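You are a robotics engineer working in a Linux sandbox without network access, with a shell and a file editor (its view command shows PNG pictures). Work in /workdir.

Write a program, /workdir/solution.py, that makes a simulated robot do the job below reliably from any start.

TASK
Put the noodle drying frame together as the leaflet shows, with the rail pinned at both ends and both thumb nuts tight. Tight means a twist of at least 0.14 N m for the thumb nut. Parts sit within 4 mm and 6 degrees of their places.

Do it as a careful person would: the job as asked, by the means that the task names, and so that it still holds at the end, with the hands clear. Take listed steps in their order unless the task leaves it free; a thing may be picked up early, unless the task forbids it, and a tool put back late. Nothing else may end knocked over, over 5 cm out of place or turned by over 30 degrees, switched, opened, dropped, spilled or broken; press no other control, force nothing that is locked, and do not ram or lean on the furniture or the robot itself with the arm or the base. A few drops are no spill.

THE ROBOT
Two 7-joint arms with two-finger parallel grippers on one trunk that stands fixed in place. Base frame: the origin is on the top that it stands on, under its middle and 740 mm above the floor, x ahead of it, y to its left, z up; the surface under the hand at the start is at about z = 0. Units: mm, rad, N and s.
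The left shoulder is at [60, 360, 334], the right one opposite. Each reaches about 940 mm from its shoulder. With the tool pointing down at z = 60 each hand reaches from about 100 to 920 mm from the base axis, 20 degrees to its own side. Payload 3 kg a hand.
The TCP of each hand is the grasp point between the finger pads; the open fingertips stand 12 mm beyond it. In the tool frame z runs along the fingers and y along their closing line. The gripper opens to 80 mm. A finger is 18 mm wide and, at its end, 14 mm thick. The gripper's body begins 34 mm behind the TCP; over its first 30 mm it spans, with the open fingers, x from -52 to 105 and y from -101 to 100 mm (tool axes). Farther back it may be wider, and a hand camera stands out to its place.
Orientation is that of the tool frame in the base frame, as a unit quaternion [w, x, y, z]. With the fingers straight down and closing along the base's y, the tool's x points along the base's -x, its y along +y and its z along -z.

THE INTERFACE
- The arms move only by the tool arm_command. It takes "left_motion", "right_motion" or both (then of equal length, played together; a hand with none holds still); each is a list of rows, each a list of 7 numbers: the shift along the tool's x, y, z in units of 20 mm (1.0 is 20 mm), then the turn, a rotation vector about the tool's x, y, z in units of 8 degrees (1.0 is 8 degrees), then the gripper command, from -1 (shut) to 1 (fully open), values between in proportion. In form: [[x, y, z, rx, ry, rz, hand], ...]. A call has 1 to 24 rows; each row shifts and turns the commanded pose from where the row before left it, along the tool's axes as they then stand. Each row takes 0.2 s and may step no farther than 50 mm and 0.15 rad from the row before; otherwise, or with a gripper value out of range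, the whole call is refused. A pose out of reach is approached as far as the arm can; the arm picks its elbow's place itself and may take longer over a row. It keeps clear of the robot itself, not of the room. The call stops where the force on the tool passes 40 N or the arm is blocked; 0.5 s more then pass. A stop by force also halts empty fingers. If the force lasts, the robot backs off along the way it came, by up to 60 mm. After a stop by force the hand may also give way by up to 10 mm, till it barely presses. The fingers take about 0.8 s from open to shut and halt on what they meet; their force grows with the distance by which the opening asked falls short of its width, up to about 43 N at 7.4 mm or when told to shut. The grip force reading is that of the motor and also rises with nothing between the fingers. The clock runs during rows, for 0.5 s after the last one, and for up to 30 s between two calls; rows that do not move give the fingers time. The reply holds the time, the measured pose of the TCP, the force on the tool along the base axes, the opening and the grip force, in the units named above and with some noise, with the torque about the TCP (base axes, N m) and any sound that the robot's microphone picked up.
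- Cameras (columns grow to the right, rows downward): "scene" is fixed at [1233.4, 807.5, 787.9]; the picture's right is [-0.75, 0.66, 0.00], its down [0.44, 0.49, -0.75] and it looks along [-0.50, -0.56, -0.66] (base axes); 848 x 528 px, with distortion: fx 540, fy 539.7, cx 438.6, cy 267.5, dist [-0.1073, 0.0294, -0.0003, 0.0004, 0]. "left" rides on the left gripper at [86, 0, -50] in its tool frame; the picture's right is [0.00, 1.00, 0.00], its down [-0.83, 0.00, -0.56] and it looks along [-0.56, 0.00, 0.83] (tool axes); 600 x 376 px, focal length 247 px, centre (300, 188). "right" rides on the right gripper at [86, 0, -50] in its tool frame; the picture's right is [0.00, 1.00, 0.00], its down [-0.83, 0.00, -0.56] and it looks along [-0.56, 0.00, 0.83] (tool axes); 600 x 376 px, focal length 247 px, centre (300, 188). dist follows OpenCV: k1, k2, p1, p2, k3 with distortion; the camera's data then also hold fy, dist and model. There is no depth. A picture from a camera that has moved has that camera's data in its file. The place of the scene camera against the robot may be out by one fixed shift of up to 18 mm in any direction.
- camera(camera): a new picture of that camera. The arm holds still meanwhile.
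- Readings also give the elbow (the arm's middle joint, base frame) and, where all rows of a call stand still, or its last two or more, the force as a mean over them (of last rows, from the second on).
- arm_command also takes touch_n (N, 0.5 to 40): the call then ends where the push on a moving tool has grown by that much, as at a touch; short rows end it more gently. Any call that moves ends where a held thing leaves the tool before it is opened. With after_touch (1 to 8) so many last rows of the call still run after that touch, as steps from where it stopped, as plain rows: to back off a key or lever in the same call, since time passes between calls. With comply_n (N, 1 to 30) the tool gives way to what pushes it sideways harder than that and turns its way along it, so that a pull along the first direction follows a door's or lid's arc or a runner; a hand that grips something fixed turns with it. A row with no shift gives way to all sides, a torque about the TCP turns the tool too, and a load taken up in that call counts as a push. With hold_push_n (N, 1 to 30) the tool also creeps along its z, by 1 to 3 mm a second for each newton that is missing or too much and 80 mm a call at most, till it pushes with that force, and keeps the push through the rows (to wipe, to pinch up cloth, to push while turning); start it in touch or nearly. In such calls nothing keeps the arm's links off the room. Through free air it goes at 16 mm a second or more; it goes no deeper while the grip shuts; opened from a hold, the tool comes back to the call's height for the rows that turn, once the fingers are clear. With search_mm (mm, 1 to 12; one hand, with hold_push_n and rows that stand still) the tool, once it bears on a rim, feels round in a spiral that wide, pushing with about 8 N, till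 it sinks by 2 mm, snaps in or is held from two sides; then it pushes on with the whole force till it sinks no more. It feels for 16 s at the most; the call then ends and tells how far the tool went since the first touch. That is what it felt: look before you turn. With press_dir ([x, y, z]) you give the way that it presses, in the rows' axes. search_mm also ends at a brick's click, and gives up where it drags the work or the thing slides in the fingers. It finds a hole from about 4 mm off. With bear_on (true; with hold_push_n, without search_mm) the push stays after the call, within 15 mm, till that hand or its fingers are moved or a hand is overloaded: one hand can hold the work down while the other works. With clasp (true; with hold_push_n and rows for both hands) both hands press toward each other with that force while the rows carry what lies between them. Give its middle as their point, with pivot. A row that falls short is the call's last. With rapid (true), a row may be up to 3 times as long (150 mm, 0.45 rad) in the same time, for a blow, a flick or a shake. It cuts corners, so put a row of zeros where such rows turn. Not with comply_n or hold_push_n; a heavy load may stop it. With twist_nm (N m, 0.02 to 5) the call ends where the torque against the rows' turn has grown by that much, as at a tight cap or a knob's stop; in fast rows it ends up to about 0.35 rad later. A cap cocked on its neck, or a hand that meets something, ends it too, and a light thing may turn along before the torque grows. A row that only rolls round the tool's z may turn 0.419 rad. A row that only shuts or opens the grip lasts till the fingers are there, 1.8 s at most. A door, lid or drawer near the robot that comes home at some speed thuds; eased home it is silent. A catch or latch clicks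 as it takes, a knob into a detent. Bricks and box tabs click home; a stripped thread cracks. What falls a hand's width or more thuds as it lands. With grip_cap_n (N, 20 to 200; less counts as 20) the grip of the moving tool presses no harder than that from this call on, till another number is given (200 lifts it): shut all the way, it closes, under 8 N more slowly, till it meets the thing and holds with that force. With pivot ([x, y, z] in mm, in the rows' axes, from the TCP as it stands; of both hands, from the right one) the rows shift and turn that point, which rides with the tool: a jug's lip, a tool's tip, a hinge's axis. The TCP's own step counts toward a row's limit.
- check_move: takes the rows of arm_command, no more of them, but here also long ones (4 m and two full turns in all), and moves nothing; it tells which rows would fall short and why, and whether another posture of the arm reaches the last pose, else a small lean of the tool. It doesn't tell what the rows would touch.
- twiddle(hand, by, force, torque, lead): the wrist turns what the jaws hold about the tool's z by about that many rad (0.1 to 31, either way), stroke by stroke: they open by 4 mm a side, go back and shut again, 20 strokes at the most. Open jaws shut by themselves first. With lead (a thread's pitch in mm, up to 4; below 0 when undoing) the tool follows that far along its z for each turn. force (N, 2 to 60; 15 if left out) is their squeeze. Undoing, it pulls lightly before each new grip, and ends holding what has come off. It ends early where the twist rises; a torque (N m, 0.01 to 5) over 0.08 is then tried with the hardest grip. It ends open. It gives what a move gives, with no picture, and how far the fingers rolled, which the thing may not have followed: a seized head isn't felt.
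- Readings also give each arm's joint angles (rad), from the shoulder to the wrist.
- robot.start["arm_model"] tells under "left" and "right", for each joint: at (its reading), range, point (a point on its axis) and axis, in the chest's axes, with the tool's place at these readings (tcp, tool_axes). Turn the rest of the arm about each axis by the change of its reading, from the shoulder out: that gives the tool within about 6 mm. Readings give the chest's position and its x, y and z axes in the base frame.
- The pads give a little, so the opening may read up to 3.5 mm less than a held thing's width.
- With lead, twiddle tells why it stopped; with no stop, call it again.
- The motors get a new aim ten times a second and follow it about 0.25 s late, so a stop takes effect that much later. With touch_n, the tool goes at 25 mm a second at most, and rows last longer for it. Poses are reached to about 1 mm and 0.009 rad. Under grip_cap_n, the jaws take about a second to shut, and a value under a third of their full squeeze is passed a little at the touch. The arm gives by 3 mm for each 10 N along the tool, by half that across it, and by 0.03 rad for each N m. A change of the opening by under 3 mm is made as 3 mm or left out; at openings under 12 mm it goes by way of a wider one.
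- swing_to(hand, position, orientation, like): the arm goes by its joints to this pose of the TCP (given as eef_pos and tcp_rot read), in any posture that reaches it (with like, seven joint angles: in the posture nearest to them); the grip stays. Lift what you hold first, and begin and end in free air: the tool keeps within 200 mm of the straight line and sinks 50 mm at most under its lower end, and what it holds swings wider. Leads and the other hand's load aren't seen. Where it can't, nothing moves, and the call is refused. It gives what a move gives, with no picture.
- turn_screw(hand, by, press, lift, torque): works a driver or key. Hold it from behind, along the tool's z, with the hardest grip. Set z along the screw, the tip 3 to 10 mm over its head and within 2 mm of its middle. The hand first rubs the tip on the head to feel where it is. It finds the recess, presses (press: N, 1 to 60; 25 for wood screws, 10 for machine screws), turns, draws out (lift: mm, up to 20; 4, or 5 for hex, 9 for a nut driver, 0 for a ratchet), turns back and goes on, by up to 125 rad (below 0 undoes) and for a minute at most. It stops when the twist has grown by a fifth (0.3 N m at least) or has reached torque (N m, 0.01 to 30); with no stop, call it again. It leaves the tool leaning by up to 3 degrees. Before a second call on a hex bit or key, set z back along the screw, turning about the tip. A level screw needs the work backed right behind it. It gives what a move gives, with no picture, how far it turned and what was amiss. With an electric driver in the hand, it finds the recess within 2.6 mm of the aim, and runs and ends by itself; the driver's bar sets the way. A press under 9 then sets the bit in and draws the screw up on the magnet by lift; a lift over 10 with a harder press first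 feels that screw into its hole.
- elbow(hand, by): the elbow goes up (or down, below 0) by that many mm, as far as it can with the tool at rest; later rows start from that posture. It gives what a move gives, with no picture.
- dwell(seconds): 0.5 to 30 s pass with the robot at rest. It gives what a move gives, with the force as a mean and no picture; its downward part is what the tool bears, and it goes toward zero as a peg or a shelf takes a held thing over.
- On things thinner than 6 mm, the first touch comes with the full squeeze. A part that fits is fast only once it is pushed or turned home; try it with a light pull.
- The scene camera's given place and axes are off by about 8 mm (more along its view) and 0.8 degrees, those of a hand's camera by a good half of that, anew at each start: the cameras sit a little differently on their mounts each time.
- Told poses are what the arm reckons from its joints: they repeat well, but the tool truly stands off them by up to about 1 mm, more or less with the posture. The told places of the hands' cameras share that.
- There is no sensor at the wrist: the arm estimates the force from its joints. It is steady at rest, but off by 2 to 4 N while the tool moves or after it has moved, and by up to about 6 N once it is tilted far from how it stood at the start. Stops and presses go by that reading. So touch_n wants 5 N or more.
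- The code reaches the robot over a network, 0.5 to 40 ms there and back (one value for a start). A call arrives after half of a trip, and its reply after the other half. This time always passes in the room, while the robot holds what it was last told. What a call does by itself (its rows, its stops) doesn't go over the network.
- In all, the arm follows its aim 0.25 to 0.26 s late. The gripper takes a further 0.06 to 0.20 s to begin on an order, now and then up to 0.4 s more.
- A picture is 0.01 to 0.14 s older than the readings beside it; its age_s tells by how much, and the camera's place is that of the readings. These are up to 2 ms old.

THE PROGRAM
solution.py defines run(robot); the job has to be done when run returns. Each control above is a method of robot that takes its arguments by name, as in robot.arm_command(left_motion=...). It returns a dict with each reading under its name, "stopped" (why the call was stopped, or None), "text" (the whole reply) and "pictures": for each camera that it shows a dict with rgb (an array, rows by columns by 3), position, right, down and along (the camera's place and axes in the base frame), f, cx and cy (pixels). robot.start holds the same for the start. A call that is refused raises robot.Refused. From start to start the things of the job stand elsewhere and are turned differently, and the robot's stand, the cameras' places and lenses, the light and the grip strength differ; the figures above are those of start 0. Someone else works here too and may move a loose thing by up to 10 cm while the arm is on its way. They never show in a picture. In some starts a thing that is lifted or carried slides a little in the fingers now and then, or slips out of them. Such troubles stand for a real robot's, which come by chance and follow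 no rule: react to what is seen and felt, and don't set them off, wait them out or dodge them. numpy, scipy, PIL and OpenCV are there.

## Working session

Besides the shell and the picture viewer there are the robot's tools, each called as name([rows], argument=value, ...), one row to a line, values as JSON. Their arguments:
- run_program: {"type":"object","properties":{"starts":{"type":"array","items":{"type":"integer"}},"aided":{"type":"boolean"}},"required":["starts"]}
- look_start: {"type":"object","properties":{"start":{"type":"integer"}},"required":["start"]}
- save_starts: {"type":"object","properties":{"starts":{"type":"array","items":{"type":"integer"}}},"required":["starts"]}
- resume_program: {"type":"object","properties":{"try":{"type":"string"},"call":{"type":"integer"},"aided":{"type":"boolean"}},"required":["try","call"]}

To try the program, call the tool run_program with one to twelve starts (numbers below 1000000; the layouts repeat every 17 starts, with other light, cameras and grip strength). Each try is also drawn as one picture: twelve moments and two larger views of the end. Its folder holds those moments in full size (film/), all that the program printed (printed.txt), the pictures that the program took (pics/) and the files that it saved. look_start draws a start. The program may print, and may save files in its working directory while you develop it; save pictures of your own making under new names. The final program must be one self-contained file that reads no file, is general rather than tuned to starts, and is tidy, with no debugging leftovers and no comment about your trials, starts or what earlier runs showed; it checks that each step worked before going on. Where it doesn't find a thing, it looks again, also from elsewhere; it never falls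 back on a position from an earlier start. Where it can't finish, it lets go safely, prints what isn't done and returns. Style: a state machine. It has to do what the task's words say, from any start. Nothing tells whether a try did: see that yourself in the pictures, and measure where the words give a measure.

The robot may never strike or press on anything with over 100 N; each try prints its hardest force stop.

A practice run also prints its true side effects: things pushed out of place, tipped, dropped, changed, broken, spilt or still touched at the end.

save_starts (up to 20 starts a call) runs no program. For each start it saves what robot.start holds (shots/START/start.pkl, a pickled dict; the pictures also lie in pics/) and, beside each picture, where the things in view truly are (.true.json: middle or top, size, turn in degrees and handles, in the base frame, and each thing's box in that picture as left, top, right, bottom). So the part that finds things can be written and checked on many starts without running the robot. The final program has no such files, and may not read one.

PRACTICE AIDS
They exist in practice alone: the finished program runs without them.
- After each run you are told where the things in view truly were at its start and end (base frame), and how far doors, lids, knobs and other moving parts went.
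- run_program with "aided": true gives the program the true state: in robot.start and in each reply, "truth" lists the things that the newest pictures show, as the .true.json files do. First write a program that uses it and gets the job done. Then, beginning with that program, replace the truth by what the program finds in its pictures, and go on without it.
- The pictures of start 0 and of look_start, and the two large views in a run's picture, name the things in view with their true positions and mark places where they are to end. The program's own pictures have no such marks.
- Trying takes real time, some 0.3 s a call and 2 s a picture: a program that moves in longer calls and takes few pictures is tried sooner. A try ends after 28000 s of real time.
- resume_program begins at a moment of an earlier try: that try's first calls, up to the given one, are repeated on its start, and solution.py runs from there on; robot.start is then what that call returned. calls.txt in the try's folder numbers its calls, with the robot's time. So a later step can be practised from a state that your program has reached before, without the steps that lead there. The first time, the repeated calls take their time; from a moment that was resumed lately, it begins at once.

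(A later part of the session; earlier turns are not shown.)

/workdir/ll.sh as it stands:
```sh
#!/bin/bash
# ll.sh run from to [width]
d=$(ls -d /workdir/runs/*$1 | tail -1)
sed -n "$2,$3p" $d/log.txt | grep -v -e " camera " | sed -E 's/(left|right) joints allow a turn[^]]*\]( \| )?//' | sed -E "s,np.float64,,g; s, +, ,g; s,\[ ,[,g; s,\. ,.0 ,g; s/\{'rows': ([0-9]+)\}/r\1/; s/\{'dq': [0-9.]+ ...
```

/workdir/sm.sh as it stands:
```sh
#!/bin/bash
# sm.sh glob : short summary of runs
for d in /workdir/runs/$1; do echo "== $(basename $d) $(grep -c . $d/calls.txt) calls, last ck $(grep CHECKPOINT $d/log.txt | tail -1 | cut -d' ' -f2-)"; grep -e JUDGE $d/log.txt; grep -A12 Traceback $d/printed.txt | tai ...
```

run_program(starts=[0,4,9,12,13,18,19,20,22,23,25,27], aided=true)

```text
start 0: the program ran to its end; ended at 1711 s after 1148 calls; force stops 0; side effects: none; picture: runs/027_start0/film.png
truly, at the start (base frame, mm): frame plank middle [641.0, 121.0, 14.0], turned 84.0 degrees; frame upright middle [718.0, 329.0, 8.0], turned 1.0 degrees; notched arm middle [669.0, 643.0, 11.0], turned 90.0 degrees; locking pin middle [787.0, 139.0, 9.0], turned -140.0 degrees; frame upright middle [710.0, 417.0, 8.0], turned 14.0 degrees; notched arm middle [657.0, 548.0, 11.0], turned 70.0 degrees; locking pin middle [833.0, 271.0, 24.0], turned -141.0 degrees; frame rail middle [750.0, 127.0, 10.0], turned 87.0 degrees; drying rod middle [611.0, -346.0, 16.0], turned 167.0 degrees; drying rod middle [620.0, -307.0, 16.0], turned 167.0 degrees; drying rod middle [631.0, -264.0, 16.0], turned 167.0 degrees; drying rod middle [640.0, -223.0, 16.0], turned 167.0 degrees; drying rod middle [650.0, -182.0, 16.0], turned 167.0 degrees; drying rod middle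 [659.0, -141.0, 16.0], turned 167.0 degrees; thumb nut middle [870.0, 23.0, 8.0], turned 16.0 degrees; thumb nut middle [838.0, 87.0, 8.0], turned 0.0 degrees
truly, at the end (base frame, mm): frame plank middle [642.0, 119.0, 14.0], turned 84.0 degrees; frame upright middle [655.0, 233.0, 118.0], turned -97.0 degrees; notched arm middle [669.0, 643.0, 11.0], turned 90.0 degrees; frame upright middle [629.0, 5.0, 118.0], turned -97.0 degrees; notched arm middle [657.0, 548.0, 11.0], turned 70.0 degrees; locking pin middle [553.0, 376.0, 24.0], turned -121.0 degrees; frame rail middle [642.0, 123.0, 97.0], turned 83.0 degrees; drying rod middle [611.0, -346.0, 16.0], turned 167.0 degrees; drying rod middle [620.0, -307.0, 16.0], turned 167.0 degrees; drying rod middle [631.0, -264.0, 16.0], turned 167.0 degrees; drying rod middle [640.0, -223.0, 16.0], turned 167.0 degrees; drying rod middle [650.0, -182.0, 16.0], turned 167.0 degrees; drying rod middle [659.0, -141.0, 16.0], turned 167.0 degrees; thumb nut middle [444.0, 626.0, 8.0], turned -165.0 degrees; thumb nut middle [509.0, 463.0, 8.0], turned -87.0 degrees
Trouble: something has been moved.
Trouble: something has been moved.
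Trouble: the pin does not go in.
Trouble: the pin does not go in.
Trouble: the pin cannot be brought to its place as it is held.
Trouble: the pin cannot be brought to its place as it is held.
Trouble: the pin does not go in.
Trouble: the pin does not go in.
Trouble: the pin does not go in.
Trouble: the pin does not go in.
Trouble: the pin does not go in.
Trouble: the pin does not go in.
Trouble: the pin does not go in.
Trouble: the pin does not go in.
Trouble: the pin has slipped out of the fingers.
Trouble: the pin does not go in.
Trouble: the pin does not go in.
Trouble: the pin does not go in.
Not done: rail, pin, pin, arm, arm, nut, nut, rod, rod, rod, rod, rod, rod

start 4: the program ran to its end; ended at 1216 s after 576 calls; force stops 0; side effects: none; picture: runs/027_start4/film.png
truly, at the start (base frame, mm): frame plank middle [385.0, -127.0, 14.0], turned -84.0 degrees; frame upright middle [439.0, 116.0, 8.0], turned 13.0 degrees; notched arm middle [420.0, 272.0, 11.0], turned 90.0 degrees; locking pin middle [519.0, 45.0, 24.0], turned -21.0 degrees; frame upright middle [447.0, 207.0, 8.0], turned 6.0 degrees; notched arm middle [288.0, 415.0, 11.0], turned 105.0 degrees; locking pin middle [598.0, 114.0, 24.0], turned -104.0 degrees; frame rail middle [502.0, -160.0, 10.0], turned 90.0 degrees; drying rod middle [425.0, -568.0, 16.0], turned -179.0 degrees; drying rod middle [424.0, -529.0, 16.0], turned -179.0 degrees; drying rod middle [423.0, -485.0, 16.0], turned -179.0 degrees; drying rod middle [422.0, -443.0, 16.0], turned -179.0 degrees; drying rod middle [421.0, -401.0, 16.0], turned -179.0 degrees; drying rod middle [420.0, -359.0, 16.0], turned -179.0 degrees; thumb nut middle [583.0, -216.0, 8.0], turned 2.0 degrees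; thumb nut middle [584.0, -148.0, 8.0], turned -72.0 degrees
truly, at the end (base frame, mm): frame plank middle [387.0, -126.0, 14.0], turned -84.0 degrees; frame upright middle [399.0, -240.0, 118.0], turned 94.0 degrees; notched arm middle [376.0, -11.0, 209.0], turned 96.0 degrees; frame upright middle [376.0, -11.0, 118.0], turned -85.0 degrees; notched arm middle [399.0, -240.0, 209.0], turned 94.0 degrees; locking pin middle [373.0, 6.0, 101.0], turned 52.0 degrees; frame rail middle [387.0, -127.0, 97.0], turned 96.0 degrees; drying rod middle [479.0, -118.0, 217.0], turned -84.0 degrees; drying rod middle [449.0, -120.0, 217.0], turned -84.0 degrees; drying rod middle [420.0, -124.0, 217.0], turned -84.0 degrees; drying rod middle [356.0, -131.0, 217.0], turned -84.0 degrees; drying rod middle [296.0, -136.0, 217.0], turned -84.0 degrees; drying rod middle [326.0, -133.0, 217.0], turned -84.0 degrees; thumb nut middle [399.0, -240.0, 228.0], turned -69.0 degrees; thumb nut middle [376.0, -11.0, 228.0], turned -22.0 degrees
The frame is together.

start 9: the program ran to its end; ended at 1244 s after 588 calls; force stops 0; side effects: none; picture: runs/027_start9/film.png
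truly, at the start (base frame, mm): frame plank middle [660.0, 153.0, 14.0], turned -88.0 degrees; frame upright middle [730.0, 363.0, 8.0], turned 9.0 degrees; notched arm middle [638.0, 688.0, 11.0], turned -97.0 degrees; locking pin middle [829.0, 216.0, 26.0], turned 88.0 degrees; frame upright middle [722.0, 441.0, 8.0], turned 6.0 degrees; notched arm middle [722.0, 567.0, 11.0], turned -82.0 degrees; locking pin middle [793.0, 221.0, 24.0], turned -88.0 degrees; frame rail middle [750.0, 150.0, 10.0], turned 90.0 degrees; drying rod middle [711.0, -301.0, 16.0], turned -172.0 degrees; drying rod middle [705.0, -262.0, 16.0], turned -172.0 degrees; drying rod middle [698.0, -218.0, 16.0], turned -172.0 degrees; drying rod middle [692.0, -176.0, 16.0], turned -172.0 degrees; drying rod middle [686.0, -135.0, 16.0], turned -172.0 degrees; drying rod middle [680.0, -93.0, 16.0], turned -172.0 degrees; thumb nut middle [838.0, 78.0, 8.0], turned 150.0 degrees; thumb nut middle [791.0, 160.0, 8.0], turned 80.0 degrees
truly, at the end (base frame, mm): frame plank middle [663.0, 151.0, 14.0], turned -89.0 degrees; frame upright middle [661.0, 266.0, 118.0], turned -90.0 degrees; notched arm middle [666.0, 36.0, 209.0], turned -90.0 degrees; locking pin middle [661.0, 285.0, 101.0], turned 33.0 degrees; frame upright middle [666.0, 36.0, 118.0], turned -90.0 degrees; notched arm middle [661.0, 266.0, 209.0], turned -90.0 degrees; locking pin middle [666.0, 18.0, 101.0], turned -122.0 degrees; frame rail middle [664.0, 151.0, 97.0], turned 91.0 degrees; drying rod middle [602.0, 150.0, 217.0], turned -89.0 degrees; drying rod middle [695.0, 152.0, 217.0], turned -89.0 degrees; drying rod middle [632.0, 151.0, 217.0], turned -89.0 degrees; drying rod middle [571.0, 151.0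, 217.0], turned -89.0 degrees; drying rod middle [756.0, 154.0, 217.0], turned -89.0 degrees; drying rod middle [725.0, 151.0, 217.0], turned -89.0 degrees; thumb nut middle [666.0, 36.0, 228.0], turned -119.0 degrees; thumb nut middle [661.0, 266.0, 228.0], turned 83.0 degrees
Trouble: the left arm did not get there: stopped (left hand): the arm was blocked (forearm on something outside); the commanded pose is now the measured one.
The frame is together.

start 12: the program ran to its end; ended at 1056 s after 501 calls; force stops 0; side effects: none; picture: runs/027_start12/film.png
truly, at the start (base frame, mm): frame plank middle [573.0, 166.0, 14.0], turned -102.0 degrees; frame upright middle [693.0, 375.0, 8.0], turned 9.0 degrees; notched arm middle [702.0, 519.0, 11.0], turned 88.0 degrees; locking pin middle [777.0, 228.0, 24.0], turned -174.0 degrees; frame upright middle [690.0, 448.0, 8.0], turned 3.0 degrees; notched arm middle [701.0, 713.0, 11.0], turned 139.0 degrees; locking pin middle [856.0, 272.0, 26.0], turned -103.0 degrees; frame rail middle [712.0, 152.0, 10.0], turned 98.0 degrees; drying rod middle [711.0, -284.0, 16.0], turned -161.0 degrees; drying rod middle [698.0, -247.0, 16.0], turned -161.0 degrees; drying rod middle [683.0, -205.0, 16.0], turned -161.0 degrees; drying rod middle [670.0, -165.0, 16.0], turned -161.0 degrees; drying rod middle [656.0, -125.0, 16.0], turned -161.0 degrees; drying rod middle [643.0, -86.0, 16.0], turned -161.0 degrees; thumb nut middle [825.0, 0.0, 8.0], turned -94.0 degrees; thumb nut middle [778.0, 141.0, 8.0], turned -17.0 degrees
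truly, at the end (base frame, mm): frame plank middle [575.0, 166.0, 14.0], turned -102.0 degrees; frame upright middle [599.0, 279.0, 118.0], turned -103.0 degrees; notched arm middle [551.0, 53.0, 209.0], turned 77.0 degrees; locking pin middle [604.0, 297.0, 101.0], turned 174.0 degrees; frame upright middle [551.0, 54.0, 118.0], turned -103.0 degrees; notched arm middle [599.0, 279.0, 209.0], turned 77.0 degrees; locking pin middle [547.0, 36.0, 101.0], turned 32.0 degrees; frame rail middle [575.0, 166.0, 97.0], turned 78.0 degrees; drying rod middle [544.0, 174.0, 217.0], turned -102.0 degrees; drying rod middle [606.0, 161.0, 217.0], turned -102.0 degrees; drying rod middle [514.0, 180.0, 217.0], turned -102.0 degrees; drying rod middle [485.0, 187.0, 217.0], turned -102.0 degrees; drying rod middle [665.0, 147.0, 217.0], turned -102.0 degrees; drying rod middle [636.0, 153.0, 217.0], turned -102.0 degrees; thumb nut middle [551.0, 54.0, 228.0], turned -171.0 degrees; thumb nut middle [599.0, 279.0, 228.0], turned 0.0 degrees
Trouble: something has been moved.
The frame is together.

start 13: the program ran to its end; ended at 1576 s after 1166 calls; force stops 2, the hardest at 40 N; side effects: none; picture: runs/027_start13/film.png
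truly, at the start (base frame, mm): frame plank middle [636.0, 103.0, 14.0], turned 81.0 degrees; frame upright middle [772.0, 321.0, 8.0], turned 11.0 degrees; notched arm middle [612.0, 532.0, 11.0], turned -92.0 degrees; locking pin middle [757.0, 119.0, 24.0], turned -170.0 degrees; frame upright middle [716.0, 415.0, 8.0], turned -5.0 degrees; notched arm middle [735.0, 643.0, 11.0], turned -64.0 degrees; locking pin middle [752.0, 237.0, 24.0], turned -6.0 degrees; frame rail middle [800.0, 100.0, 10.0], turned 90.0 degrees; drying rod middle [681.0, -325.0, 16.0], turned 172.0 degrees; drying rod middle [687.0, -286.0, 16.0], turned 172.0 degrees; drying rod middle [693.0, -242.0, 16.0], turned 172.0 degrees; drying rod middle [699.0, -201.0, 16.0], turned 172.0 degrees; drying rod middle [705.0, -159.0, 16.0], turned 172.0 degrees; drying rod middle [711.0, -118.0, 16.0], turned 172.0 degrees; thumb nut middle [854.0, -29.0, 8.0], turned -12.0 degrees; thumb nut middle [893.0, 72.0, 8.0], turned 74.0 degrees
truly, at the end (base frame, mm): frame plank middle [617.0, 3.0, 14.0], turned 80.0 degrees; frame upright middle [638.0, 115.0, 118.0], turned -100.0 degrees; notched arm middle [612.0, 532.0, 11.0], turned -92.0 degrees; locking pin middle [598.0, 311.0, 9.0], turned 134.0 degrees; frame upright middle [597.0, -111.0, 118.0], turned -100.0 degrees; notched arm middle [735.0, 643.0, 11.0], turned -64.0 degrees; locking pin middle [454.0, 634.0, 9.0], turned -44.0 degrees; frame rail middle [620.0, 16.0, 97.0], turned -100.0 degrees; drying rod middle [703.0, -366.0, 16.0], turned -176.0 degrees; drying rod middle [700.0, -325.0, 16.0], turned -177.0 degrees; drying rod middle [698.0, -282.0, 16.0], turned -176.0 degrees; drying rod middle [695.0, -241.0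, 16.0], turned -176.0 degrees; drying rod middle [693.0, -199.0, 16.0], turned -176.0 degrees; drying rod middle [691.0, -159.0, 16.0], turned -176.0 degrees; thumb nut middle [625.0, -418.0, 8.0], turned -129.0 degrees; thumb nut middle [893.0, 72.0, 8.0], turned 74.0 degrees
Trouble: the left arm did not get there: stopped (left hand): the arm was blocked (forearm on something outside); the commanded pose is now the measured one.
Trouble: something has been moved.
Trouble: the rail does not go through the windows.
Trouble: the pin does not go in.
Trouble: the pin does not go in.
Trouble: the pin does not go in.
Trouble: the pin does not go in.
Trouble: the pin does not go in.
Trouble: the pin does not go in.
Trouble: the pin does not go in.
Trouble: the pin does not sit in the fingers as it should.
Trouble: the pin does not go in.
Trouble: the pin does not go in.
Trouble: the pin does not sit in the fingers as it should.
Not done: rail, pin, pin, arm, arm, nut, nut, rod, rod, rod, rod, rod, rod

start 18: the program ran to its end; ended at 1343 s after 630 calls; force stops 0; side effects: none; picture: runs/027_start18/film.png
truly, at the start (base frame, mm): frame plank middle [630.0, 128.0, 14.0], turned 84.0 degrees; frame upright middle [630.0, 364.0, 8.0], turned -6.0 degrees; notched arm middle [683.0, 531.0, 11.0], turned 98.0 degrees; locking pin middle [844.0, 123.0, 24.0], turned -23.0 degrees; frame upright middle [736.0, 450.0, 8.0], turned 1.0 degrees; notched arm middle [718.0, 643.0, 11.0], turned -103.0 degrees; locking pin middle [831.0, 294.0, 24.0], turned -75.0 degrees; frame rail middle [751.0, 101.0, 10.0], turned 87.0 degrees; drying rod middle [587.0, -319.0, 16.0], turned 179.0 degrees; drying rod middle [588.0, -279.0, 16.0], turned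 179.0 degrees; drying rod middle [589.0, -235.0, 16.0], turned 179.0 degrees; drying rod middle [590.0, -193.0, 16.0], turned 179.0 degrees; drying rod middle [591.0, -151.0, 16.0], turned 179.0 degrees; drying rod middle [592.0, -109.0, 16.0], turned 179.0 degrees; thumb nut middle [836.0, -82.0, 8.0], turned 78.0 degrees; thumb nut middle [801.0, 71.0, 8.0], turned -14.0 degrees
truly, at the end (base frame, mm): frame plank middle [631.0, 128.0, 14.0], turned 84.0 degrees; frame upright middle [620.0, 14.0, 118.0], turned -97.0 degrees; notched arm middle [643.0, 242.0, 209.0], turned 83.0 degrees; locking pin middle [644.0, 263.0, 101.0], turned 108.0 degrees; frame upright middle [643.0, 243.0, 118.0], turned -97.0 degrees; notched arm middle [620.0, 13.0, 209.0], turned -97.0 degrees; locking pin middle [618.0, -3.0, 101.0], turned -60.0 degrees; frame rail middle [631.0, 130.0, 97.0], turned 84.0 degrees; drying rod middle [540.0, 138.0, 217.0], turned -96.0 degrees; drying rod middle [600.0, 132.0, 217.0], turned -96.0 degrees; drying rod middle [723.0, 120.0, 217.0], turned -96.0 degrees; drying rod middle [663.0, 126.0, 217.0], turned -96.0 degrees; drying rod middle [570.0, 135.0, 217.0], turned -96.0 degrees; drying rod middle [693.0, 122.0, 217.0], turned -96.0 degrees; thumb nut middle [620.0, 14.0, 228.0], turned 62.0 degrees; thumb nut middle [643.0, 243.0, 228.0], turned 46.0 degrees
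Trouble: the nut has slipped out of the fingers.
Trouble: the pin has slipped out of the fingers.
Trouble: something is in the way where the rod was to be put down.
Trouble: no hand can get at the rail in the frame.
The frame is together.

start 19: the program ran to its end; ended at 1084 s after 512 calls; force stops 0; side effects: none; picture: runs/027_start19/film.png
truly, at the start (base frame, mm): frame plank middle [645.0, 156.0, 14.0], turned 82.0 degrees; frame upright middle [691.0, 377.0, 8.0], turned 0.0 degrees; notched arm middle [739.0, 521.0, 11.0], turned -87.0 degrees; locking pin middle [817.0, 202.0, 26.0], turned 90.0 degrees; frame upright middle [690.0, 448.0, 8.0], turned 3.0 degrees; notched arm middle [617.0, 631.0, 11.0], turned 87.0 degrees; locking pin middle [850.0, 311.0, 24.0], turned 171.0 degrees; frame rail middle [762.0, 149.0, 10.0], turned 87.0 degrees; drying rod middle [691.0, -308.0, 16.0], turned 175.0 degrees; drying rod middle [694.0, -268.0, 16.0], turned 175.0 degrees; drying rod middle [699.0, -224.0, 16.0], turned 175.0 degrees; drying rod middle [703.0, -183.0, 16.0], turned 175.0 degrees; drying rod middle [707.0, -141.0, 16.0], turned 175.0 degrees; drying rod middle [711.0, -99.0, 16.0], turned 175.0 degrees; thumb nut middle [747.0, -43.0, 8.0], turned -110.0 degrees; thumb nut middle [833.0, 67.0, 8.0], turned -143.0 degrees
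truly, at the end (base frame, mm): frame plank middle [646.0, 156.0, 14.0], turned 83.0 degrees; frame upright middle [631.0, 42.0, 118.0], turned -99.0 degrees; notched arm middle [631.0, 42.0, 209.0], turned -98.0 degrees; locking pin middle [628.0, 21.0, 101.0], turned -97.0 degrees; frame upright middle [660.0, 270.0, 118.0], turned -99.0 degrees; notched arm middle [660.0, 270.0, 209.0], turned 81.0 degrees; locking pin middle [662.0, 287.0, 101.0], turned 136.0 degrees; frame rail middle [646.0, 153.0, 97.0], turned 83.0 degrees; drying rod middle [677.0, 151.0, 217.0], turned -97.0 degrees; drying rod middle [614.0, 159.0, 217.0], turned -97.0 degrees; drying rod middle [584.0, 164.0, 217.0], turned -97.0 degrees; drying rod middle [737.0, 144.0, 217.0], turned -97.0 degrees; drying rod middle [707.0, 147.0, 217.0], turned -97.0 degrees; drying rod middle [554.0, 167.0, 217.0], turned -97.0 degrees; thumb nut middle [661.0, 270.0, 228.0], turned -58.0 degrees; thumb nut middle [631.0, 42.0, 228.0], turned -46.0 degrees
The frame is together.

start 20: the program ran to its end; ended at 1155 s after 575 calls; force stops 0; side effects: none; picture: runs/027_start20/film.png
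truly, at the start (base frame, mm): frame plank middle [563.0, 115.0, 14.0], turned -94.0 degrees; frame upright middle [735.0, 324.0, 8.0], turned 4.0 degrees; notched arm middle [648.0, 491.0, 11.0], turned 81.0 degrees; locking pin middle [811.0, 72.0, 24.0], turned -95.0 degrees; frame upright middle [705.0, 407.0, 8.0], turned -1.0 degrees; notched arm middle [736.0, 644.0, 11.0], turned -25.0 degrees; locking pin middle [807.0, 256.0, 24.0], turned 110.0 degrees; frame rail middle [729.0, 111.0, 10.0], turned -94.0 degrees; drying rod middle [635.0, -354.0, 16.0], turned 167.0 degrees; drying rod middle [643.0, -315.0, 16.0], turned 167.0 degrees; drying rod middle [653.0, -272.0, 16.0], turned 167.0 degrees; drying rod middle [662.0, -231.0, 16.0], turned 167.0 degrees; drying rod middle [671.0, -190.0, 16.0], turned 167.0 degrees; drying rod middle [681.0, -149.0, 16.0], turned 167.0 degrees; thumb nut middle [814.0, -42.0, 8.0], turned 158.0 degrees; thumb nut middle [830.0, 15.0, 8.0], turned -40.0 degrees
truly, at the end (base frame, mm): frame plank middle [563.0, 114.0, 14.0], turned -95.0 degrees; frame upright middle [554.0, -1.0, 118.0], turned -96.0 degrees; notched arm middle [554.0, -1.0, 209.0], turned 84.0 degrees; locking pin middle [552.0, -20.0, 101.0], turned -61.0 degrees; frame upright middle [573.0, 229.0, 118.0], turned -96.0 degrees; notched arm middle [572.0, 228.0, 209.0], turned -96.0 degrees; frame rail middle [563.0, 113.0, 97.0], turned -95.0 degrees; drying rod middle [655.0, 107.0, 217.0], turned 85.0 degrees; drying rod middle [472.0, 121.0, 217.0], turned 85.0 degrees; drying rod middle [532.0, 117.0, 217.0], turned -95.0 degrees; drying rod middle [595.0, 113.0, 217.0], turned -95.0 degrees; drying rod middle [625.0, 110.0, 217.0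], turned -95.0 degrees; drying rod middle [502.0, 119.0, 217.0], turned 85.0 degrees; thumb nut middle [573.0, 229.0, 228.0], turned 179.0 degrees; thumb nut middle [554.0, -1.0, 228.0], turned -117.0 degrees
Trouble: the arm has slipped out of the fingers.
Trouble: the arm has slipped out of the fingers.
Trouble: the arm has slipped out of the fingers.
The frame is together.

start 22: the program ran to its end; ended at 1464 s after 727 calls; force stops 0; side effects: none; picture: runs/027_start22/film.png
truly, at the start (base frame, mm): frame plank middle [591.0, 135.0, 14.0], turned 104.0 degrees; frame upright middle [687.0, 360.0, 8.0], turned 9.0 degrees; notched arm middle [843.0, 459.0, 11.0], turned -176.0 degrees; locking pin middle [777.0, 270.0, 24.0], turned 166.0 degrees; frame upright middle [660.0, 474.0, 8.0], turned 0.0 degrees; notched arm middle [631.0, 707.0, 11.0], turned -165.0 degrees; locking pin middle [879.0, 316.0, 24.0], turned -168.0 degrees; frame rail middle [726.0, 143.0, 10.0], turned 87.0 degrees; drying rod middle [646.0, -307.0, 16.0], turned 169.0 degrees; drying rod middle [654.0, -268.0, 16.0], turned 169.0 degrees; drying rod middle [662.0, -225.0, 16.0], turned 169.0 degrees; drying rod middle [671.0, -183.0, 16.0], turned 169.0 degrees; drying rod middle [679.0, -142.0, 16.0], turned 169.0 degrees; drying rod middle [687.0, -101.0, 16.0], turned 169.0 degrees; thumb nut middle [778.0, 138.0, 8.0], turned -87.0 degrees; thumb nut middle [803.0, 59.0, 8.0], turned 100.0 degrees
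truly, at the end (base frame, mm): frame plank middle [592.0, 136.0, 14.0], turned 104.0 degrees; frame upright middle [620.0, 24.0, 118.0], turned -76.0 degrees; notched arm middle [621.0, 24.0, 209.0], turned 103.0 degrees; locking pin middle [560.0, 264.0, 101.0], turned 160.0 degrees; frame upright middle [564.0, 247.0, 118.0], turned -76.0 degrees; notched arm middle [565.0, 248.0, 209.0], turned 104.0 degrees; locking pin middle [625.0, 4.0, 101.0], turned 137.0 degrees; frame rail middle [593.0, 133.0, 97.0], turned 104.0 degrees; drying rod middle [532.0, 122.0, 217.0], turned -76.0 degrees; drying rod middle [653.0, 151.0, 217.0], turned -76.0 degrees; drying rod middle [561.0, 130.0, 217.0], turned -76.0 degrees; drying rod middle [682.0, 157.0, 217.0], turned -76.0 degrees; drying rod middle [625.0, 139.0, 217.0], turned 104.0 degrees; drying rod middle [504.0, 112.0, 217.0], turned -76.0 degrees; thumb nut middle [564.0, 247.0, 228.0], turned -80.0 degrees; thumb nut middle [620.0, 24.0, 228.0], turned 143.0 degrees
Trouble: something has been moved.
Trouble: no rod can be taken to its place.
Trouble: no hand can get at the rail in the frame.
Trouble: no hand can get at the rail in the frame.
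Trouble: no hand can get at the rail in the frame.
Not done: rod

start 23: the program ran to its end; ended at 1272 s after 569 calls; force stops 0; side effects: none; picture: runs/027_start23/film.png
truly, at the start (base frame, mm): frame plank middle [643.0, 164.0, 14.0], turned 97.0 degrees; frame upright middle [672.0, 366.0, 8.0], turned 5.0 degrees; notched arm middle [682.0, 545.0, 11.0], turned 95.0 degrees; locking pin middle [860.0, 127.0, 24.0], turned 61.0 degrees; frame upright middle [703.0, 453.0, 8.0], turned -3.0 degrees; notched arm middle [523.0, 675.0, 11.0], turned -136.0 degrees; locking pin middle [813.0, 303.0, 24.0], turned 20.0 degrees; frame rail middle [755.0, 142.0, 10.0], turned 89.0 degrees; drying rod middle [657.0, -324.0, 16.0], turned 178.0 degrees; drying rod middle [659.0, -284.0, 16.0], turned 178.0 degrees; drying rod middle [661.0, -240.0, 16.0], turned 178.0 degrees; drying rod middle [663.0, -198.0, 16.0], turned 178.0 degrees; drying rod middle [665.0, -156.0, 16.0], turned 178.0 degrees; drying rod middle [666.0, -114.0, 16.0], turned 178.0 degrees; thumb nut middle [822.0, -23.0, 8.0], turned 51.0 degrees; thumb nut middle [806.0, 98.0, 8.0], turned 103.0 degrees
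truly, at the end (base frame, mm): frame plank middle [645.0, 166.0, 14.0], turned 97.0 degrees; frame upright middle [659.0, 52.0, 118.0], turned -84.0 degrees; notched arm middle [659.0, 52.0, 209.0], turned 97.0 degrees; locking pin middle [662.0, 32.0, 101.0], turned 159.0 degrees; frame upright middle [630.0, 280.0, 118.0], turned -84.0 degrees; notched arm middle [630.0, 280.0, 209.0], turned 97.0 degrees; locking pin middle [628.0, 298.0, 101.0], turned 18.0 degrees; frame rail middle [645.0, 164.0, 97.0], turned 97.0 degrees; drying rod middle [613.0, 162.0, 217.0], turned -83.0 degrees; drying rod middle [554.0, 155.0, 217.0], turned -83.0 degrees; drying rod middle [583.0, 159.0, 217.0], turned -83.0 degrees; drying rod middle [707.0, 174.0, 217.0], turned -83.0 degrees; drying rod middle [676.0, 172.0, 217.0], turned -83.0 degrees; drying rod middle [736.0, 179.0, 217.0], turned -83.0 degrees; thumb nut middle [630.0, 280.0, 228.0], turned 149.0 degrees; thumb nut middle [659.0, 52.0, 228.0], turned 155.0 degrees
Trouble: the fingers missed the nut.
Trouble: something is in the way where the rod was to be put down.
Trouble: the rod has slipped out of the fingers.
The frame is together.

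start 25: the program ran to its end; ended at 1161 s after 553 calls; force stops 0; side effects: none; picture: runs/027_start25/film.png
truly, at the start (base frame, mm): frame plank middle [623.0, 222.0, 14.0], turned 98.0 degrees; frame upright middle [690.0, 470.0, 8.0], turned 3.0 degrees; notched arm middle [649.0, 626.0, 11.0], turned 88.0 degrees; locking pin middle [832.0, 237.0, 24.0], turned 133.0 degrees; frame upright middle [711.0, 539.0, 8.0], turned 3.0 degrees; notched arm middle [619.0, 743.0, 11.0], turned -86.0 degrees; locking pin middle [858.0, 438.0, 24.0], turned 147.0 degrees; frame rail middle [745.0, 251.0, 10.0], turned 92.0 degrees; drying rod middle [714.0, -210.0, 16.0], turned -167.0 degrees; drying rod middle [705.0, -171.0, 16.0], turned -167.0 degrees; drying rod middle [696.0, -128.0, 16.0], turned -167.0 degrees; drying rod middle [686.0, -87.0, 16.0], turned -167.0 degrees; drying rod middle [677.0, -46.0, 16.0], turned -167.0 degrees; drying rod middle [668.0, -5.0, 16.0], turned -167.0 degrees; thumb nut middle [820.0, 77.0, 8.0], turned -46.0 degrees; thumb nut middle [860.0, 169.0, 8.0], turned -103.0 degrees
truly, at the end (base frame, mm): frame plank middle [624.0, 220.0, 14.0], turned 98.0 degrees; frame upright middle [608.0, 334.0, 118.0], turned -82.0 degrees; notched arm middle [640.0, 106.0, 209.0], turned 98.0 degrees; locking pin middle [643.0, 86.0, 101.0], turned -56.0 degrees; frame upright middle [640.0, 106.0, 118.0], turned -82.0 degrees; notched arm middle [608.0, 334.0, 209.0], turned -82.0 degrees; frame rail middle [624.0, 219.0, 97.0], turned 98.0 degrees; drying rod middle [534.0, 206.0, 217.0], turned -82.0 degrees; drying rod middle [563.0, 211.0, 217.0], turned -82.0 degrees; drying rod middle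 [656.0, 224.0, 217.0], turned -82.0 degrees; drying rod middle [716.0, 231.0, 217.0], turned -82.0 degrees; drying rod middle [686.0, 229.0, 217.0], turned -82.0 degrees; drying rod middle [593.0, 214.0, 217.0], turned -82.0 degrees; thumb nut middle [608.0, 334.0, 228.0], turned 13.0 degrees; thumb nut middle [640.0, 106.0, 228.0], turned 144.0 degrees
The frame is together.

start 27: the program ran to its end; ended at 1308 s after 856 calls; force stops 0; side effects: nr pin2 is still touched; picture: runs/027_start27/film.png
truly, at the start (base frame, mm): frame plank middle [640.0, 273.0, 14.0], turned 93.0 degrees; frame upright middle [658.0, 476.0, 8.0], turned -2.0 degrees; notched arm middle [725.0, 629.0, 11.0], turned 98.0 degrees; locking pin middle [834.0, 208.0, 24.0], turned 168.0 degrees; frame upright middle [698.0, 556.0, 8.0], turned 6.0 degrees; notched arm middle [680.0, 787.0, 11.0], turned -85.0 degrees; locking pin middle [871.0, 313.0, 24.0], turned -140.0 degrees; frame rail middle [741.0, 250.0, 10.0], turned 87.0 degrees; drying rod middle [668.0, -209.0, 16.0], turned -163.0 degrees; drying rod middle [657.0, -171.0, 16.0], turned -163.0 degrees; drying rod middle [643.0, -129.0, 16.0], turned -163.0 degrees; drying rod middle [631.0, -89.0, 16.0], turned -163.0 degrees; drying rod middle [618.0, -49.0, 16.0], turned -163.0 degrees; drying rod middle [606.0, -9.0, 16.0], turned -163.0 degrees; thumb nut middle [834.0, 107.0, 8.0], turned 89.0 degrees; thumb nut middle [808.0, 156.0, 8.0], turned -57.0 degrees
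truly, at the end (base frame, mm): frame plank middle [643.0, 246.0, 14.0], turned 92.0 degrees; frame upright middle [648.0, 132.0, 118.0], turned -88.0 degrees; notched arm middle [787.0, 557.0, 11.0], turned 94.0 degrees; locking pin middle [480.0, 518.0, 24.0], turned -174.0 degrees; frame upright middle [638.0, 361.0, 118.0], turned -88.0 degrees; notched arm middle [680.0, 787.0, 11.0], turned -85.0 degrees; locking pin middle [330.0, 737.0, 369.0], turned -140.0 degrees; frame rail middle [644.0, 237.0, 97.0], turned 92.0 degrees; drying rod middle [668.0, -209.0, 16.0], turned -163.0 degrees; drying rod middle [657.0, -171.0, 16.0], turned -163.0 degrees; drying rod middle [643.0, -129.0, 16.0], turned -163.0 degrees; drying rod middle [631.0, -89.0, 16.0], turned -163.0 degrees; drying rod middle [618.0, -49.0, 16.0], turned -163.0 degrees; drying rod middle [606.0, -9.0, 16.0], turned -163.0 degrees; thumb nut middle [481.0, 625.0, 8.0], turned -158.0 degrees; thumb nut middle [480.0, 734.0, 8.0], turned 6.0 degrees
Trouble: the rail has slipped out of the fingers.
Trouble: the fingers missed the rail.
Trouble: the pin does not go in.
Trouble: the pin does not go in.
Trouble: the pin does not go in.
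Trouble: the pin does not go in.
Trouble: the pin has slipped out of the fingers.
Trouble: the pin does not go in.
Trouble: the pin does not go in.
Trouble: the pin does not go in.
Trouble: the pin does not go in.
Trouble: the pin does not go in.
Trouble: the pin does not go in.
Trouble: the pin does not go in.
Trouble: the right arm did not get there: stopped (left hand): the arm was blocked; the commanded pose is now the measured one.
Not done: rail, pin, pin, arm, arm, nut, nut, rod, rod, rod, rod, rod, rod
```

```bash
cd /workdir; grep JUDGE runs/027*/log.txt | cut -c6-; ./sm.sh "027_start0" 190 14; ./sm.sh "027_start13" 190 24;  ./sm.sh "027_start27" 190 14
```

```text
027_start0/log.txt:JUDGE upright 1.7 1.7 | rail 4.0 | pin 404.9 178.7 | arm 579.9 370.9 | nut 523.5 348.9 | rod 329.5 326.5 326.2 334.7 342.8 353.2 t 1711.0
027_start12/log.txt:JUDGE upright 0.7 1.6 | rail 0.5 | pin 1.2 1.2 | arm 0.5 0.5 | nut 0.5 1.5 | rod 1.9 1.2 1.4 1.7 0.4 0.2 t 1055.7
027_start13/log.txt:JUDGE upright 0.6 2.4 | rail 13.4 | pin 449.6 203.3 | arm 673.2 460.3 | nut 378.5 340.5 | rod 248.8 251.7 258.1 282.0 297.3 314.8 t 1576.4
027_start18/log.txt:JUDGE upright 1.8 0.6 | rail 2.1 | pin 2.5 2.1 | arm 1.2 1.4 | nut 1.8 0.4 | rod 1.7 0.6 1.4 1.1 0.9 0.7 t 1343.1
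027_start19/log.txt:JUDGE upright 1.5 1.2 | rail 3.0 | pin 2.7 2.1 | arm 1.4 1.1 | nut 1.4 1.4 | rod 0.9 1.6 1.4 1.0 0.7 0.7 t 1083.5
027_start20/log.txt:JUDGE upright 0.8 1.3 | rail 1.1 | pin 1.0 1.0 | arm 1.9 1.2 | nut 0.6 1.2 | rod 1.2 0.9 0.9 1.8 1.4 1.1 t 1155.3
027_start22/log.txt:JUDGE upright 0.7 1.6 | rail 3.2 | pin 2.1 2.1 | arm 1.1 1.2 | nut 0.6 1.6 | rod 1.5 0.9 5.1 1.8 1.0 2.2 t 1464.3
027_start23/log.txt:JUDGE upright 1.2 1.5 | rail 2.1 | pin 1.3 1.3 | arm 1.1 1.4 | nut 1.1 1.4 | rod 1.8 0.7 2.2 0.3 0.8 0.4 t 1272.5
027_start25/log.txt:JUDGE upright 1.0 1.0 | rail 1.1 | pin 1.4 1.1 | arm 0.9 0.9 | nut 0.9 0.9 | rod 2.0 0.7 0.6 1.7 0.6 1.6 t 1160.5
027_start27/log.txt:JUDGE upright 2.2 1.4 | rail 9.1 | pin 446.0 223.9 | arm 491.0 314.9 | nut 566.5 377.6 | rod 351.6 341.0 332.7 323.7 323.8 326.7 t 1307.9
027_start4/log.txt:JUDGE upright 1.3 1.5 | rail 1.1 | pin 1.4 266.7 | arm 1.2 1.4 | nut 1.2 1.4 | rod 0.7 0.9 1.9 1.8 0.6 1.7 t 1215.9
027_start9/log.txt:JUDGE upright 1.1 1.5 | rail 1.1 | pin 0.6 1.3 | arm 1.0 1.4 | nut 1.0 1.4 | rod 1.6 1.0 1.2 0.5 1.1 1.7 t 1243.6
== 027_start0 1142 calls, last ck 03 call 261 cpu 196.6
JUDGE upright 1.7 1.7 | rail 4.0 | pin 404.9 178.7 | arm 579.9 370.9 | nut 523.5 348.9 | rod 329.5 326.5 326.2 334.7 342.8 353.2 t 1711.0
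111:LOOSE rail [752.16 130.46 10.01 -0.01 -0.01 86.36] [748.16 132.46 10.01 -0.01 -0.01 83.35]
112:GONE rail [749.34 131.83 10.01 -0.02 -0.01 82.66]
113:TROUBLE something has been moved
139:SEEK 749.3407933315577 131.82578718333812 [('nut', [444.0, 626.0, 0.0, 0.0, 0.0, 0.0], 0.97), ('rail', [719.45, 78.22, 10.0, 72.98, 63.19, 63.18], 0.99)] []
159:SLID [ -15.31 -0.26 5.75 -127.14 -0.01 -127.17] [ -17.11 -0.32 6.97 -128.76 0.02 -125.52] 0.6736312751628943 0.9176606242760422
184:REFUSED swing_to it found no way there; nothing moved [525. 383. 317.] [-0.44 0.62 0.13 1.57 0.67 2.37 -2.54] [0.415, 0.792, -0.206, 1.587, 0.204, 0.782, 1.548]
208:GONE nut [516. 482. 0. 0. 0. 0.]
209:TROUBLE something has been moved
232:SEEK 516.0 482.0 [('rail', [516.0, 374.0, 152.0, -100.84, 41.77, 100.84], 0.99), ('nut', [508.37, 463.2, 0.0, 0.0, 0.0, -0.01], 0.96)] []
484:SHIFTED upright [115.72 -0.22 28.6 0.42 -1.33 -0.16] [115.73 -0.29 28.61 0.24 -1.78 -0.27] 722 778
495:SHIFTED upright [-116.32 0.26 28.27 0.21 -0.66 -0.33] [-115.5 -0.1 28.22 -0.17 -1.62 0.2 ] 709 778
559:entered pin True [-0.5 -1.1 31.4] [2.4 1.8 3.4]
571:entered pin True [ 0.3 0.5 31.3] [0.3 1.9 3.3]
583:entered pin True [-0.7 -1.6 31.5] [3.4 2.8 2.9]
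== 027_start13 1165 calls, last ck 03 call 479 cpu 182.1
JUDGE upright 0.6 2.4 | rail 13.4 | pin 449.6 203.3 | arm 673.2 460.3 | nut 378.5 340.5 | rod 248.8 251.7 258.1 282.0 297.3 314.8 t 1576.4
92:#59 t=153.8 swing l [553.0, -114.9, 95.6] F[-0.5, -0.4, -0.7] gap 16.6 {'dq': 0.736} STOP the arm was blocked (forearm on so
93: the left forearm leant on something, up to 40 N | hardest press of base, trunk or arm so far: 37 N
95:TROUBLE the left arm did not get there: stopped (left hand): the arm was blocked (forearm on something outside); the commanded pose is now the measured one
98: the left forearm leant on something, up to 30 N | hardest press of base, trunk or arm so far: 37 N
102: the left forearm leant on something, up to 24 N | hardest press of base, trunk or arm so far: 37 N
254:LOOSE rail [795.39 102.23 9.77 -0. -0.02 89.92] [795.39 104.23 9.77 -0. -0.02 89.92]
255:GONE rail [795.47 101.38 9.77 -0. -0.02 89.84]
256:TROUBLE something has been moved
295:SEEK 795.4678659979354 101.38097353244187 [('nut', [892.86, 73.18, 0.0, -0.0, 0.0, 0.0], 0.96), ('rail', [774.85, 146.0, 10.0, 69.51, 68.92, 68.92], 0.97)] []
510:SHIFTED plank [633.61 98.45 1. 0.02 -0.02 80.5 ] [633.31 93.06 2.02 0.03 -0.03 80.47] 409 616
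566:SHIFTED plank [632.85 93.3 1.36 0.01 -0.02 80.52] [632.53 88.84 1.87 0.03 -0.03 80.44] 418 623
644:SHIFTED plank [631.89 88.62 -0.31 -0. 0.01 80.46] [631.77 83.87 0.88 0.01 -0.01 80.42] 423 615
678:SHIFTED plank [631.22 82.51 0.26 -0.01 0.01 80.36] [631.04 78.32 1.28 0.01 -0.01 80.22] 419 628
756:SHIFTED plank [631.23 78.2 1. 0.01 -0.01 80.24] [630.96 74.88 2.15 0.03 -0.02 80.14] 429 645
761:TROUBLE the rail does not go through the windows
882:SHIFTED plank [629.79 74.55 0.18 0.01 -0. 80.35] [629.51 68.17 1.5 0.02 -0.01 80.3 ] 404 587
960:SHIFTED plank [629.99 69.32 0.98 0.01 -0.01 80.26] [629.32 63.91 2.23 0.03 -0.02 80.08] 409 610
1038:SHIFTED plank [628.56 63.52 0.56 0.01 -0.01 80.32] [628.28 58.66 1.52 0.03 -0.03 80.22] 413 618
1182:SHIFTED upright [116.13 0.1 28.13 -1.46 0.62 0.55] [116. 0.29 28. -1.36 2.05 -0.45] 568 648
1320:entered pin True [-1.4 -0.5 30.5] [-1.2 1. 2.7]
1336:entered pin True [-1.8 0.4 30.8] [-0.7 -0.5 3.3]
1352:entered pin True [-3.2 -1.4 31. ] [-0.9 -0.1 3.7]
1368:entered pin True [-2.1 0.6 30.8] [-0.6 0.7 4. ]
1384:entered pin True [-2.2 1.1 31.2] [-1.1 0.4 4.4]
== 027_start27 856 calls, last ck 03 call 202 cpu 109.3
JUDGE upright 2.2 1.4 | rail 9.1 | pin 446.0 223.9 | arm 491.0 314.9 | nut 566.5 377.6 | rod 351.6 341.0 332.7 323.7 323.8 326.7 t 1307.9
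192:TROUBLE the rail has slipped out of the fingers
222:SEEK 741.2963375110585 249.1592692313606 [('nut', [480.0, 734.0, 0.0, 0.0, 0.0, 0.0], 0.98), ('rail', [742.02, 243.42, 10.0, 70.85, 66.77, 66.77], 0.99)] []
279:SLID [-124.56 0.31 63.77 -0.08 -155.06 0.07] [-111.07 -0.18 73.18 -0.1 -149.36 -0.02] 0.3938889814544708 0.8781028428084384
392:TROUBLE the fingers missed the rail
411:ASTRAY rail [15.42 0.49 -0.02]
469:entered pin True [ 0.2 -0.5 30.6] [-1.1 2. 1.4]
481:entered pin True [-1.4 0.4 30.5] [-1.4 0.6 1. ]
493:entered pin True [-2.9 -1.5 30.4] [-1.6 2.1 3.5]
505:entered pin True [-2.7 0. 30.4] [-1.2 0.9 2.3]
517:entered pin True [-1.9 1. 30.2] [-2. 0.8 2.7]
529:entered pin True [-2.2 -0.6 30.2] [-2.3 2.2 2.3]
531:TROUBLE the pin does not go in
572:entered pin True [-0.2 -0.1 30.2] [-0.6 0.7 1.5]
585:entered pin True [-2.3 0. 30.7] [-2. 3.1 2.7]
```

```bash
cd /workdir && ./sm.sh "027_start18" 190 20; ./sm.sh "027_start22" 190 24;  ./sm.sh "027_start23" 190 14; ./sm.sh "027_start9" 250 14; ./ll.sh 027_start13 78 104 260
```

```text
== 027_start18 629 calls, last ck 15 call 610 cpu 276.3
JUDGE upright 1.8 0.6 | rail 2.1 | pin 2.5 2.1 | arm 1.2 1.4 | nut 1.8 0.4 | rod 1.7 0.6 1.4 1.1 0.9 0.7 t 1343.1
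87:TROUBLE the nut has slipped out of the fingers
112:SEEK 801.0326483677471 70.76482829639609 [('nut', [624.0, -382.0, 0.0, 0.0, 0.0, 0.0], 0.97), ('nut', [794.22, 73.72, -0.0, -0.0, 0.0, 0.0], 0.99)] []
420:SHIFTED upright [-115.87 0.35 28.36 1.73 -0.72 -0.08] [-115.8 -0.02 28.39 0.13 0.38 -0.11] 431 495
455: heard: thud
456:TROUBLE the pin has slipped out of the fingers
483:SEEK 782.1017950020963 133.07686163021347 [('nut', [624.0, -382.0, 0.0, 0.0, 0.0, 0.0], 0.97), ('nut', [516.0, 446.0, 0.0, 0.0, 0.0, 0.0], 0.99)] ['pin']
494:SEEK 652.1017950020963 3.0768616302134717 [('nut', [516.0, 446.0, 0.0, 0.0, 0.0, 0.0], 0.99), ('pin', [473.88, -70.88, 9.0, 46.64, 80.96, -46.64], 0.88)] []
594:REFUSED swing_to it found no way there; nothing moved [615. -33. 164.] [0.05 0.53 0.31 2.03 1.63 0.92 0.63] [-0.063, 0.197, 0.443, 2.135, 1.11, 0.223, -1.382]
810:SHIFTED plank [631.12 127.36 -0.25 0.01 -0. 84.15] [631.33 127.92 -0.65 0.01 -0.01 84.18] 427 557
1098:TROUBLE something is in the way where the rod was to be put down
1112:LOCATE [630.86 128.36 0.21 -0.01 -0.01 84.26] [(np.float64(0.7), [630.42, 128.22, 84.13]), (np.float64(0.7), [630.42, 128.22, 84.13]), (np.float64(0.3), [624.3, 10.0, 0.6]), (np.float64
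1203:ASTRAY rail [ 3.53 0.38 -0.43]
1206:TROUBLE no hand can get at the rail in the frame
== 027_start22 727 calls, last ck 15 call 590 cpu 316.3
JUDGE upright 0.7 1.6 | rail 3.2 | pin 2.1 2.1 | arm 1.1 1.2 | nut 0.6 1.6 | rod 1.5 0.9 5.1 1.8 1.0 2.2 t 1464.3
52:LOOSE nut [775.45 139.19 0.03 0. -0. 0. ] [769.45 133.19 0.03 0. -0. 0. ]
53:GONE nut [768.41 131.83 0.03 0. 0. 0. ]
54:TROUBLE something has been moved
79:SEEK 768.4115498711973 131.82993584866438 [('nut', [804.3, 58.72, -0.0, 0.0, 0.0, 0.0], 1.0), ('nut', [757.8, 72.73, -0.0, -0.0, -0.0, 0.0], 0.99)] []
522:SLID [-10.1 -0.14 18.04 76.28 99.72 44.18] [-10.7 -0.12 19.44 77.61 101.45 42.96] 0.7693687188081211 0.9740200061001336
530:SHIFTED rail [-0.14 0.43 97.63 1.24 -0.27 0.02] [-0.94 0.59 97.54 1.67 -0.34 -0. ] 466 488
550:entered pin True [ 1.4 -0.2 31.7] [ 0.4 -1.1 2.9]
556:SLID [-10.29 -0.07 19.56 157.33 0.24 87.28] [ -9.99 -0.07 18.32 155.38 0.25 90.71] 0.6798403015074875 0.8795745714169125
562:entered pin True [ 1.7 -1.2 31.9] [0.2 1.2 2.4]
574:entered pin True [ 1.9 -0.3 31.2] [ 0.5 -0.6 4.3]
580:SLID [ -9.49 -0.01 18.72 155.33 0.27 90.79] [-10.82 -0.11 16.55 148.03 0.31 102.35] 0.503020869494513 0.8480941459496584
598:SHIFTED upright [-114.86 0.12 28.46 -0.14 -0.02 1.17] [-115.34 -0.02 28.38 -0.17 0.46 0.17] 576 661
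809:SHIFTED rail [-0.14 -0.09 98.02 -0.23 -0.08 -0.16] [ 1.25 -0.12 97.97 -0.25 -0.16 -0.2 ] 855 863
828:SHIFTED upright [116.01 -0.12 27.78 0.05 -0.43 0.43] [115.98 -0.25 27.81 -0.14 -0.88 1.25] 551 566
1089:TROUBLE no rod can be taken to its place
1114:ASTRAY rod [2.93 0.95 0.62]
1202:ASTRAY rod [ 2.43 -0.25 0.54]
1203:ASTRAY rod [2.37 0.47 0.53]
1204:ASTRAY rod [2.49 0.53 0.75]
1299:ASTRAY rail [-2.36 0.24 0.03]
1300:ASTRAY rod [-5.7 -0.21 0.5 ]
1301:ASTRAY rod [2.57 0.46 0.75]
1302:ASTRAY rod [2.27 1.06 0.25]
1305:TROUBLE no hand can get at the rail in the frame
== 027_start23 568 calls, last ck 15 call 557 cpu 261.9
JUDGE upright 1.2 1.5 | rail 2.1 | pin 1.3 1.3 | arm 1.1 1.4 | nut 1.1 1.4 | rod 1.8 0.7 2.2 0.3 0.8 0.4 t 1272.5
84:TROUBLE the fingers missed the nut
99:LOOSE nut [822.23 -22.98 -0.03 -0. -0. 0. ] [816.23 -18.98 -0.03 -0. -0. 0. ]
100:GONE nut [812.71 -15.65 -0.03 -0. -0. -0. ]
110:SEEK 812.70591111057 -15.648644839969878 [('nut', [480.0, 554.0, 0.0, 0.0, 0.0, 0.0], 0.97), ('nut', [846.18, 67.44, -0.0, -0.0, 0.0, 0.0], 0.82)] []
205:SHIFTED upright [-115.71 0.23 30.29 -0.24 1.04 0.12] [-115.28 0.51 29.63 0.08 0.33 0. ] 196 217
230:SLID [-49.5 0.09 26.63 0.47 109.26 -0.29] [-51.75 0.48 27.8 0.08 109.06 -0.17] 0.6222383677702683 0.9510086105578146
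266:SLID [-123.91 -0.17 65.98 -0.07 -154.96 -0.05] [-119.63 -0.31 72.9 -0.01 -151.84 -0.07] 0.8464753017478263 0.7749724823293941
425:SHIFTED upright [-115.86 -0.12 28. 0.25 0.38 0.27] [-115.92 -0.08 28. 0.3 0.18 0.12] 549 555
463:SLID [-10.58 -0.52 17.5 31.39 116.82 18.1 ] [-11.28 -0.59 19.84 32.64 121.44 17.12] 0.7894736842105263 0.9736842105263158
559:SHIFTED rail [-0.38 -0.57 97.88 -0.09 -0.01 0.07] [-2.25 -0.74 97.82 -0.17 -0.04 0.15] 485 493
810:SHIFTED upright [115.99 0.04 28.01 0.87 -1.62 -0.65] [115.89 0.11 27.96 0.27 -0.49 -0.38] 397 450
852:SHIFTED rail [-1.66 -0.01 97.78 0.14 -0.03 0.07] [-3.66 -0.05 97.7 0.78 -0.04 0.18] 526 544
972:TROUBLE something is in the way where the rod was to be put down
980:REFUSED swing_to it found no way there; nothing moved [553. 224. 361.] [ 0.14 0.63 0.98 1.57 -1.15 0.85 -2.78] [0.255, 0.412, 0.349, 1.497, 0.169, 1.239, -0.093]
== 027_start9 588 calls, last ck 15 call 577 cpu 242.6
JUDGE upright 1.1 1.5 | rail 1.1 | pin 0.6 1.3 | arm 1.0 1.4 | nut 1.0 1.4 | rod 1.6 1.0 1.2 0.5 1.1 1.7 t 1243.6
115:#72 t=185.9 swing l [747.3, 89.9, 112.4] F[1.8, -1.0, -4.4] gap 16.5 {'dq': 1.306} STOP the arm was blocked (forearm on so
116: the left forearm leant on something, up to 33 N
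118:TROUBLE the left arm did not get there: stopped (left hand): the arm was blocked (forearm on something outside); the commanded pose is now the measured one
121: the left forearm leant on something, up to 19 N
125: the left forearm leant on something, up to 15 N
270:entered upright True [-1.6 -1.9 26. ] [0.2 2.4 2.9]
286:entered upright True [-5.2 -4. 26.4] [-1.9 2.4 3.8]
299:entered upright True [-1.9 -4.2 28.6] [-1.1 3.9 3.6]
502:SHIFTED upright [115.89 0.05 28.25 -0.28 -0.27 0.13] [115.85 0.09 28.2 -0.03 -0.81 0.47] 353 410
503:SHIFTED rail [21.53 0.53 98.06 0.05 -0.09 0.18] [26.51 0.59 97.95 0.09 0.02 0.19] 410 419
534:SLID [-11.65 0.62 15.64 61.63 106.99 35.69] [-12.02 0.81 16.68 62.69 108.85 34.63] 0.6885571698692723 0.9738903394255874
551:entered pin True [-0.6 -0.1 29. ] [-0.2 2.9 3.3]
1030:SHIFTED rail [ 0.2 -0.56 98.04 -0.48 0. 0.02] [-1.8 -0.73 98.06 -0.74 0. 0.04] 602 632
1072:SHIFTED rail [-1.01 -0.31 98.07 -0.53 -0.01 0.08] [-3.02 -0.11 98.1 -0.57 0. 0.03] 952 963
#48 t=135.8 swing r [329.7 -719.5 379.9] F[0.3 -0.7 1.0] gap 79.7  
#49 t=138.5 swing l [653.9 552.4 294.5] F[0.0 1.1 -0.3] gap 79.9  
#50 t=140.3 swing l [752.2 111.8 102.2] F[-1.9 -0.1 0.3] gap 79.9  
 = v017l
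 = v018s
#53 t=143.5 arm_c l [752.4 110.8 91.6] F[-2.1 0.9 0.6] gap 31.4 r4 
#54 t=146.2 arm_c l [752.5 110.8 46.8] F[-1.3 0.6 0.3] gap 31.4 {touch_n: 15 rows: 11} 
#55 t=147.5 arm_c l [752.4 110.7 46.7] F[-1.8 0.7 1.0] gap 16.6 r2 
#56 t=148.8 arm_c l [752.3 111.2 101.8] F[-0.1 0.5 -0.7] gap 16.6 r4 
STATE relay
#57 t=150.6 swing l [677.0 24.1 102.6] F[-0.1 0.2 1.0] gap 16.6  
#58 t=152.0 swing l [602.9 -61.6 102.7] F[-0.3 0.6 0.3] gap 16.6  
#59 t=153.8 swing l [553.0 -114.9 95.6] F[-0.5 -0.4 -0.7] gap 16.6  STOP the arm was blocked (forearm on so
 the left forearm leant on something up to 40 N | hardest press of base trunk or arm so far: 37 N
 near left [0.663 1.34 0.148 0.48 0.058 1.887 0.361] [25.0 10.0 -0.0 0.0 60.0 60.0 60.0 60.0 60.0 60.]
TROUBLE the left arm did not get there: stopped (left hand): the arm was blocked (forearm on something outside); the commanded pose is now the measured one
STATE recover
#60 t=155.4 dwell r [330.3 -719.3 380.2] F[-0.6 -1.0 1.3] gap 79.7 {seconds: 1} 
 the left forearm leant on something up to 30 N | hardest press of base trunk or arm so far: 37 N
 near left [0.663 1.335 0.148 0.482 0.058 1.887 0.361] [25.0 11.0 2.0 2.0 60.0 60.0 60.0 60.0 60.0 60.]
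STATE inspect
#61 t=158.0 swing l [632.6 6.5 381.0] F[1.3 -1.2 0.6] gap 16.6  
 the left forearm leant on something up to 24 N | hardest press of base trunk or arm so far: 37 N
 near left [0.565 0.503 -0.099 1.218 0.236 1.581 1.559] [40.0 27.0 40.0 60.0 60.0 60.0 60.0 60.0 60.0 60.]
```

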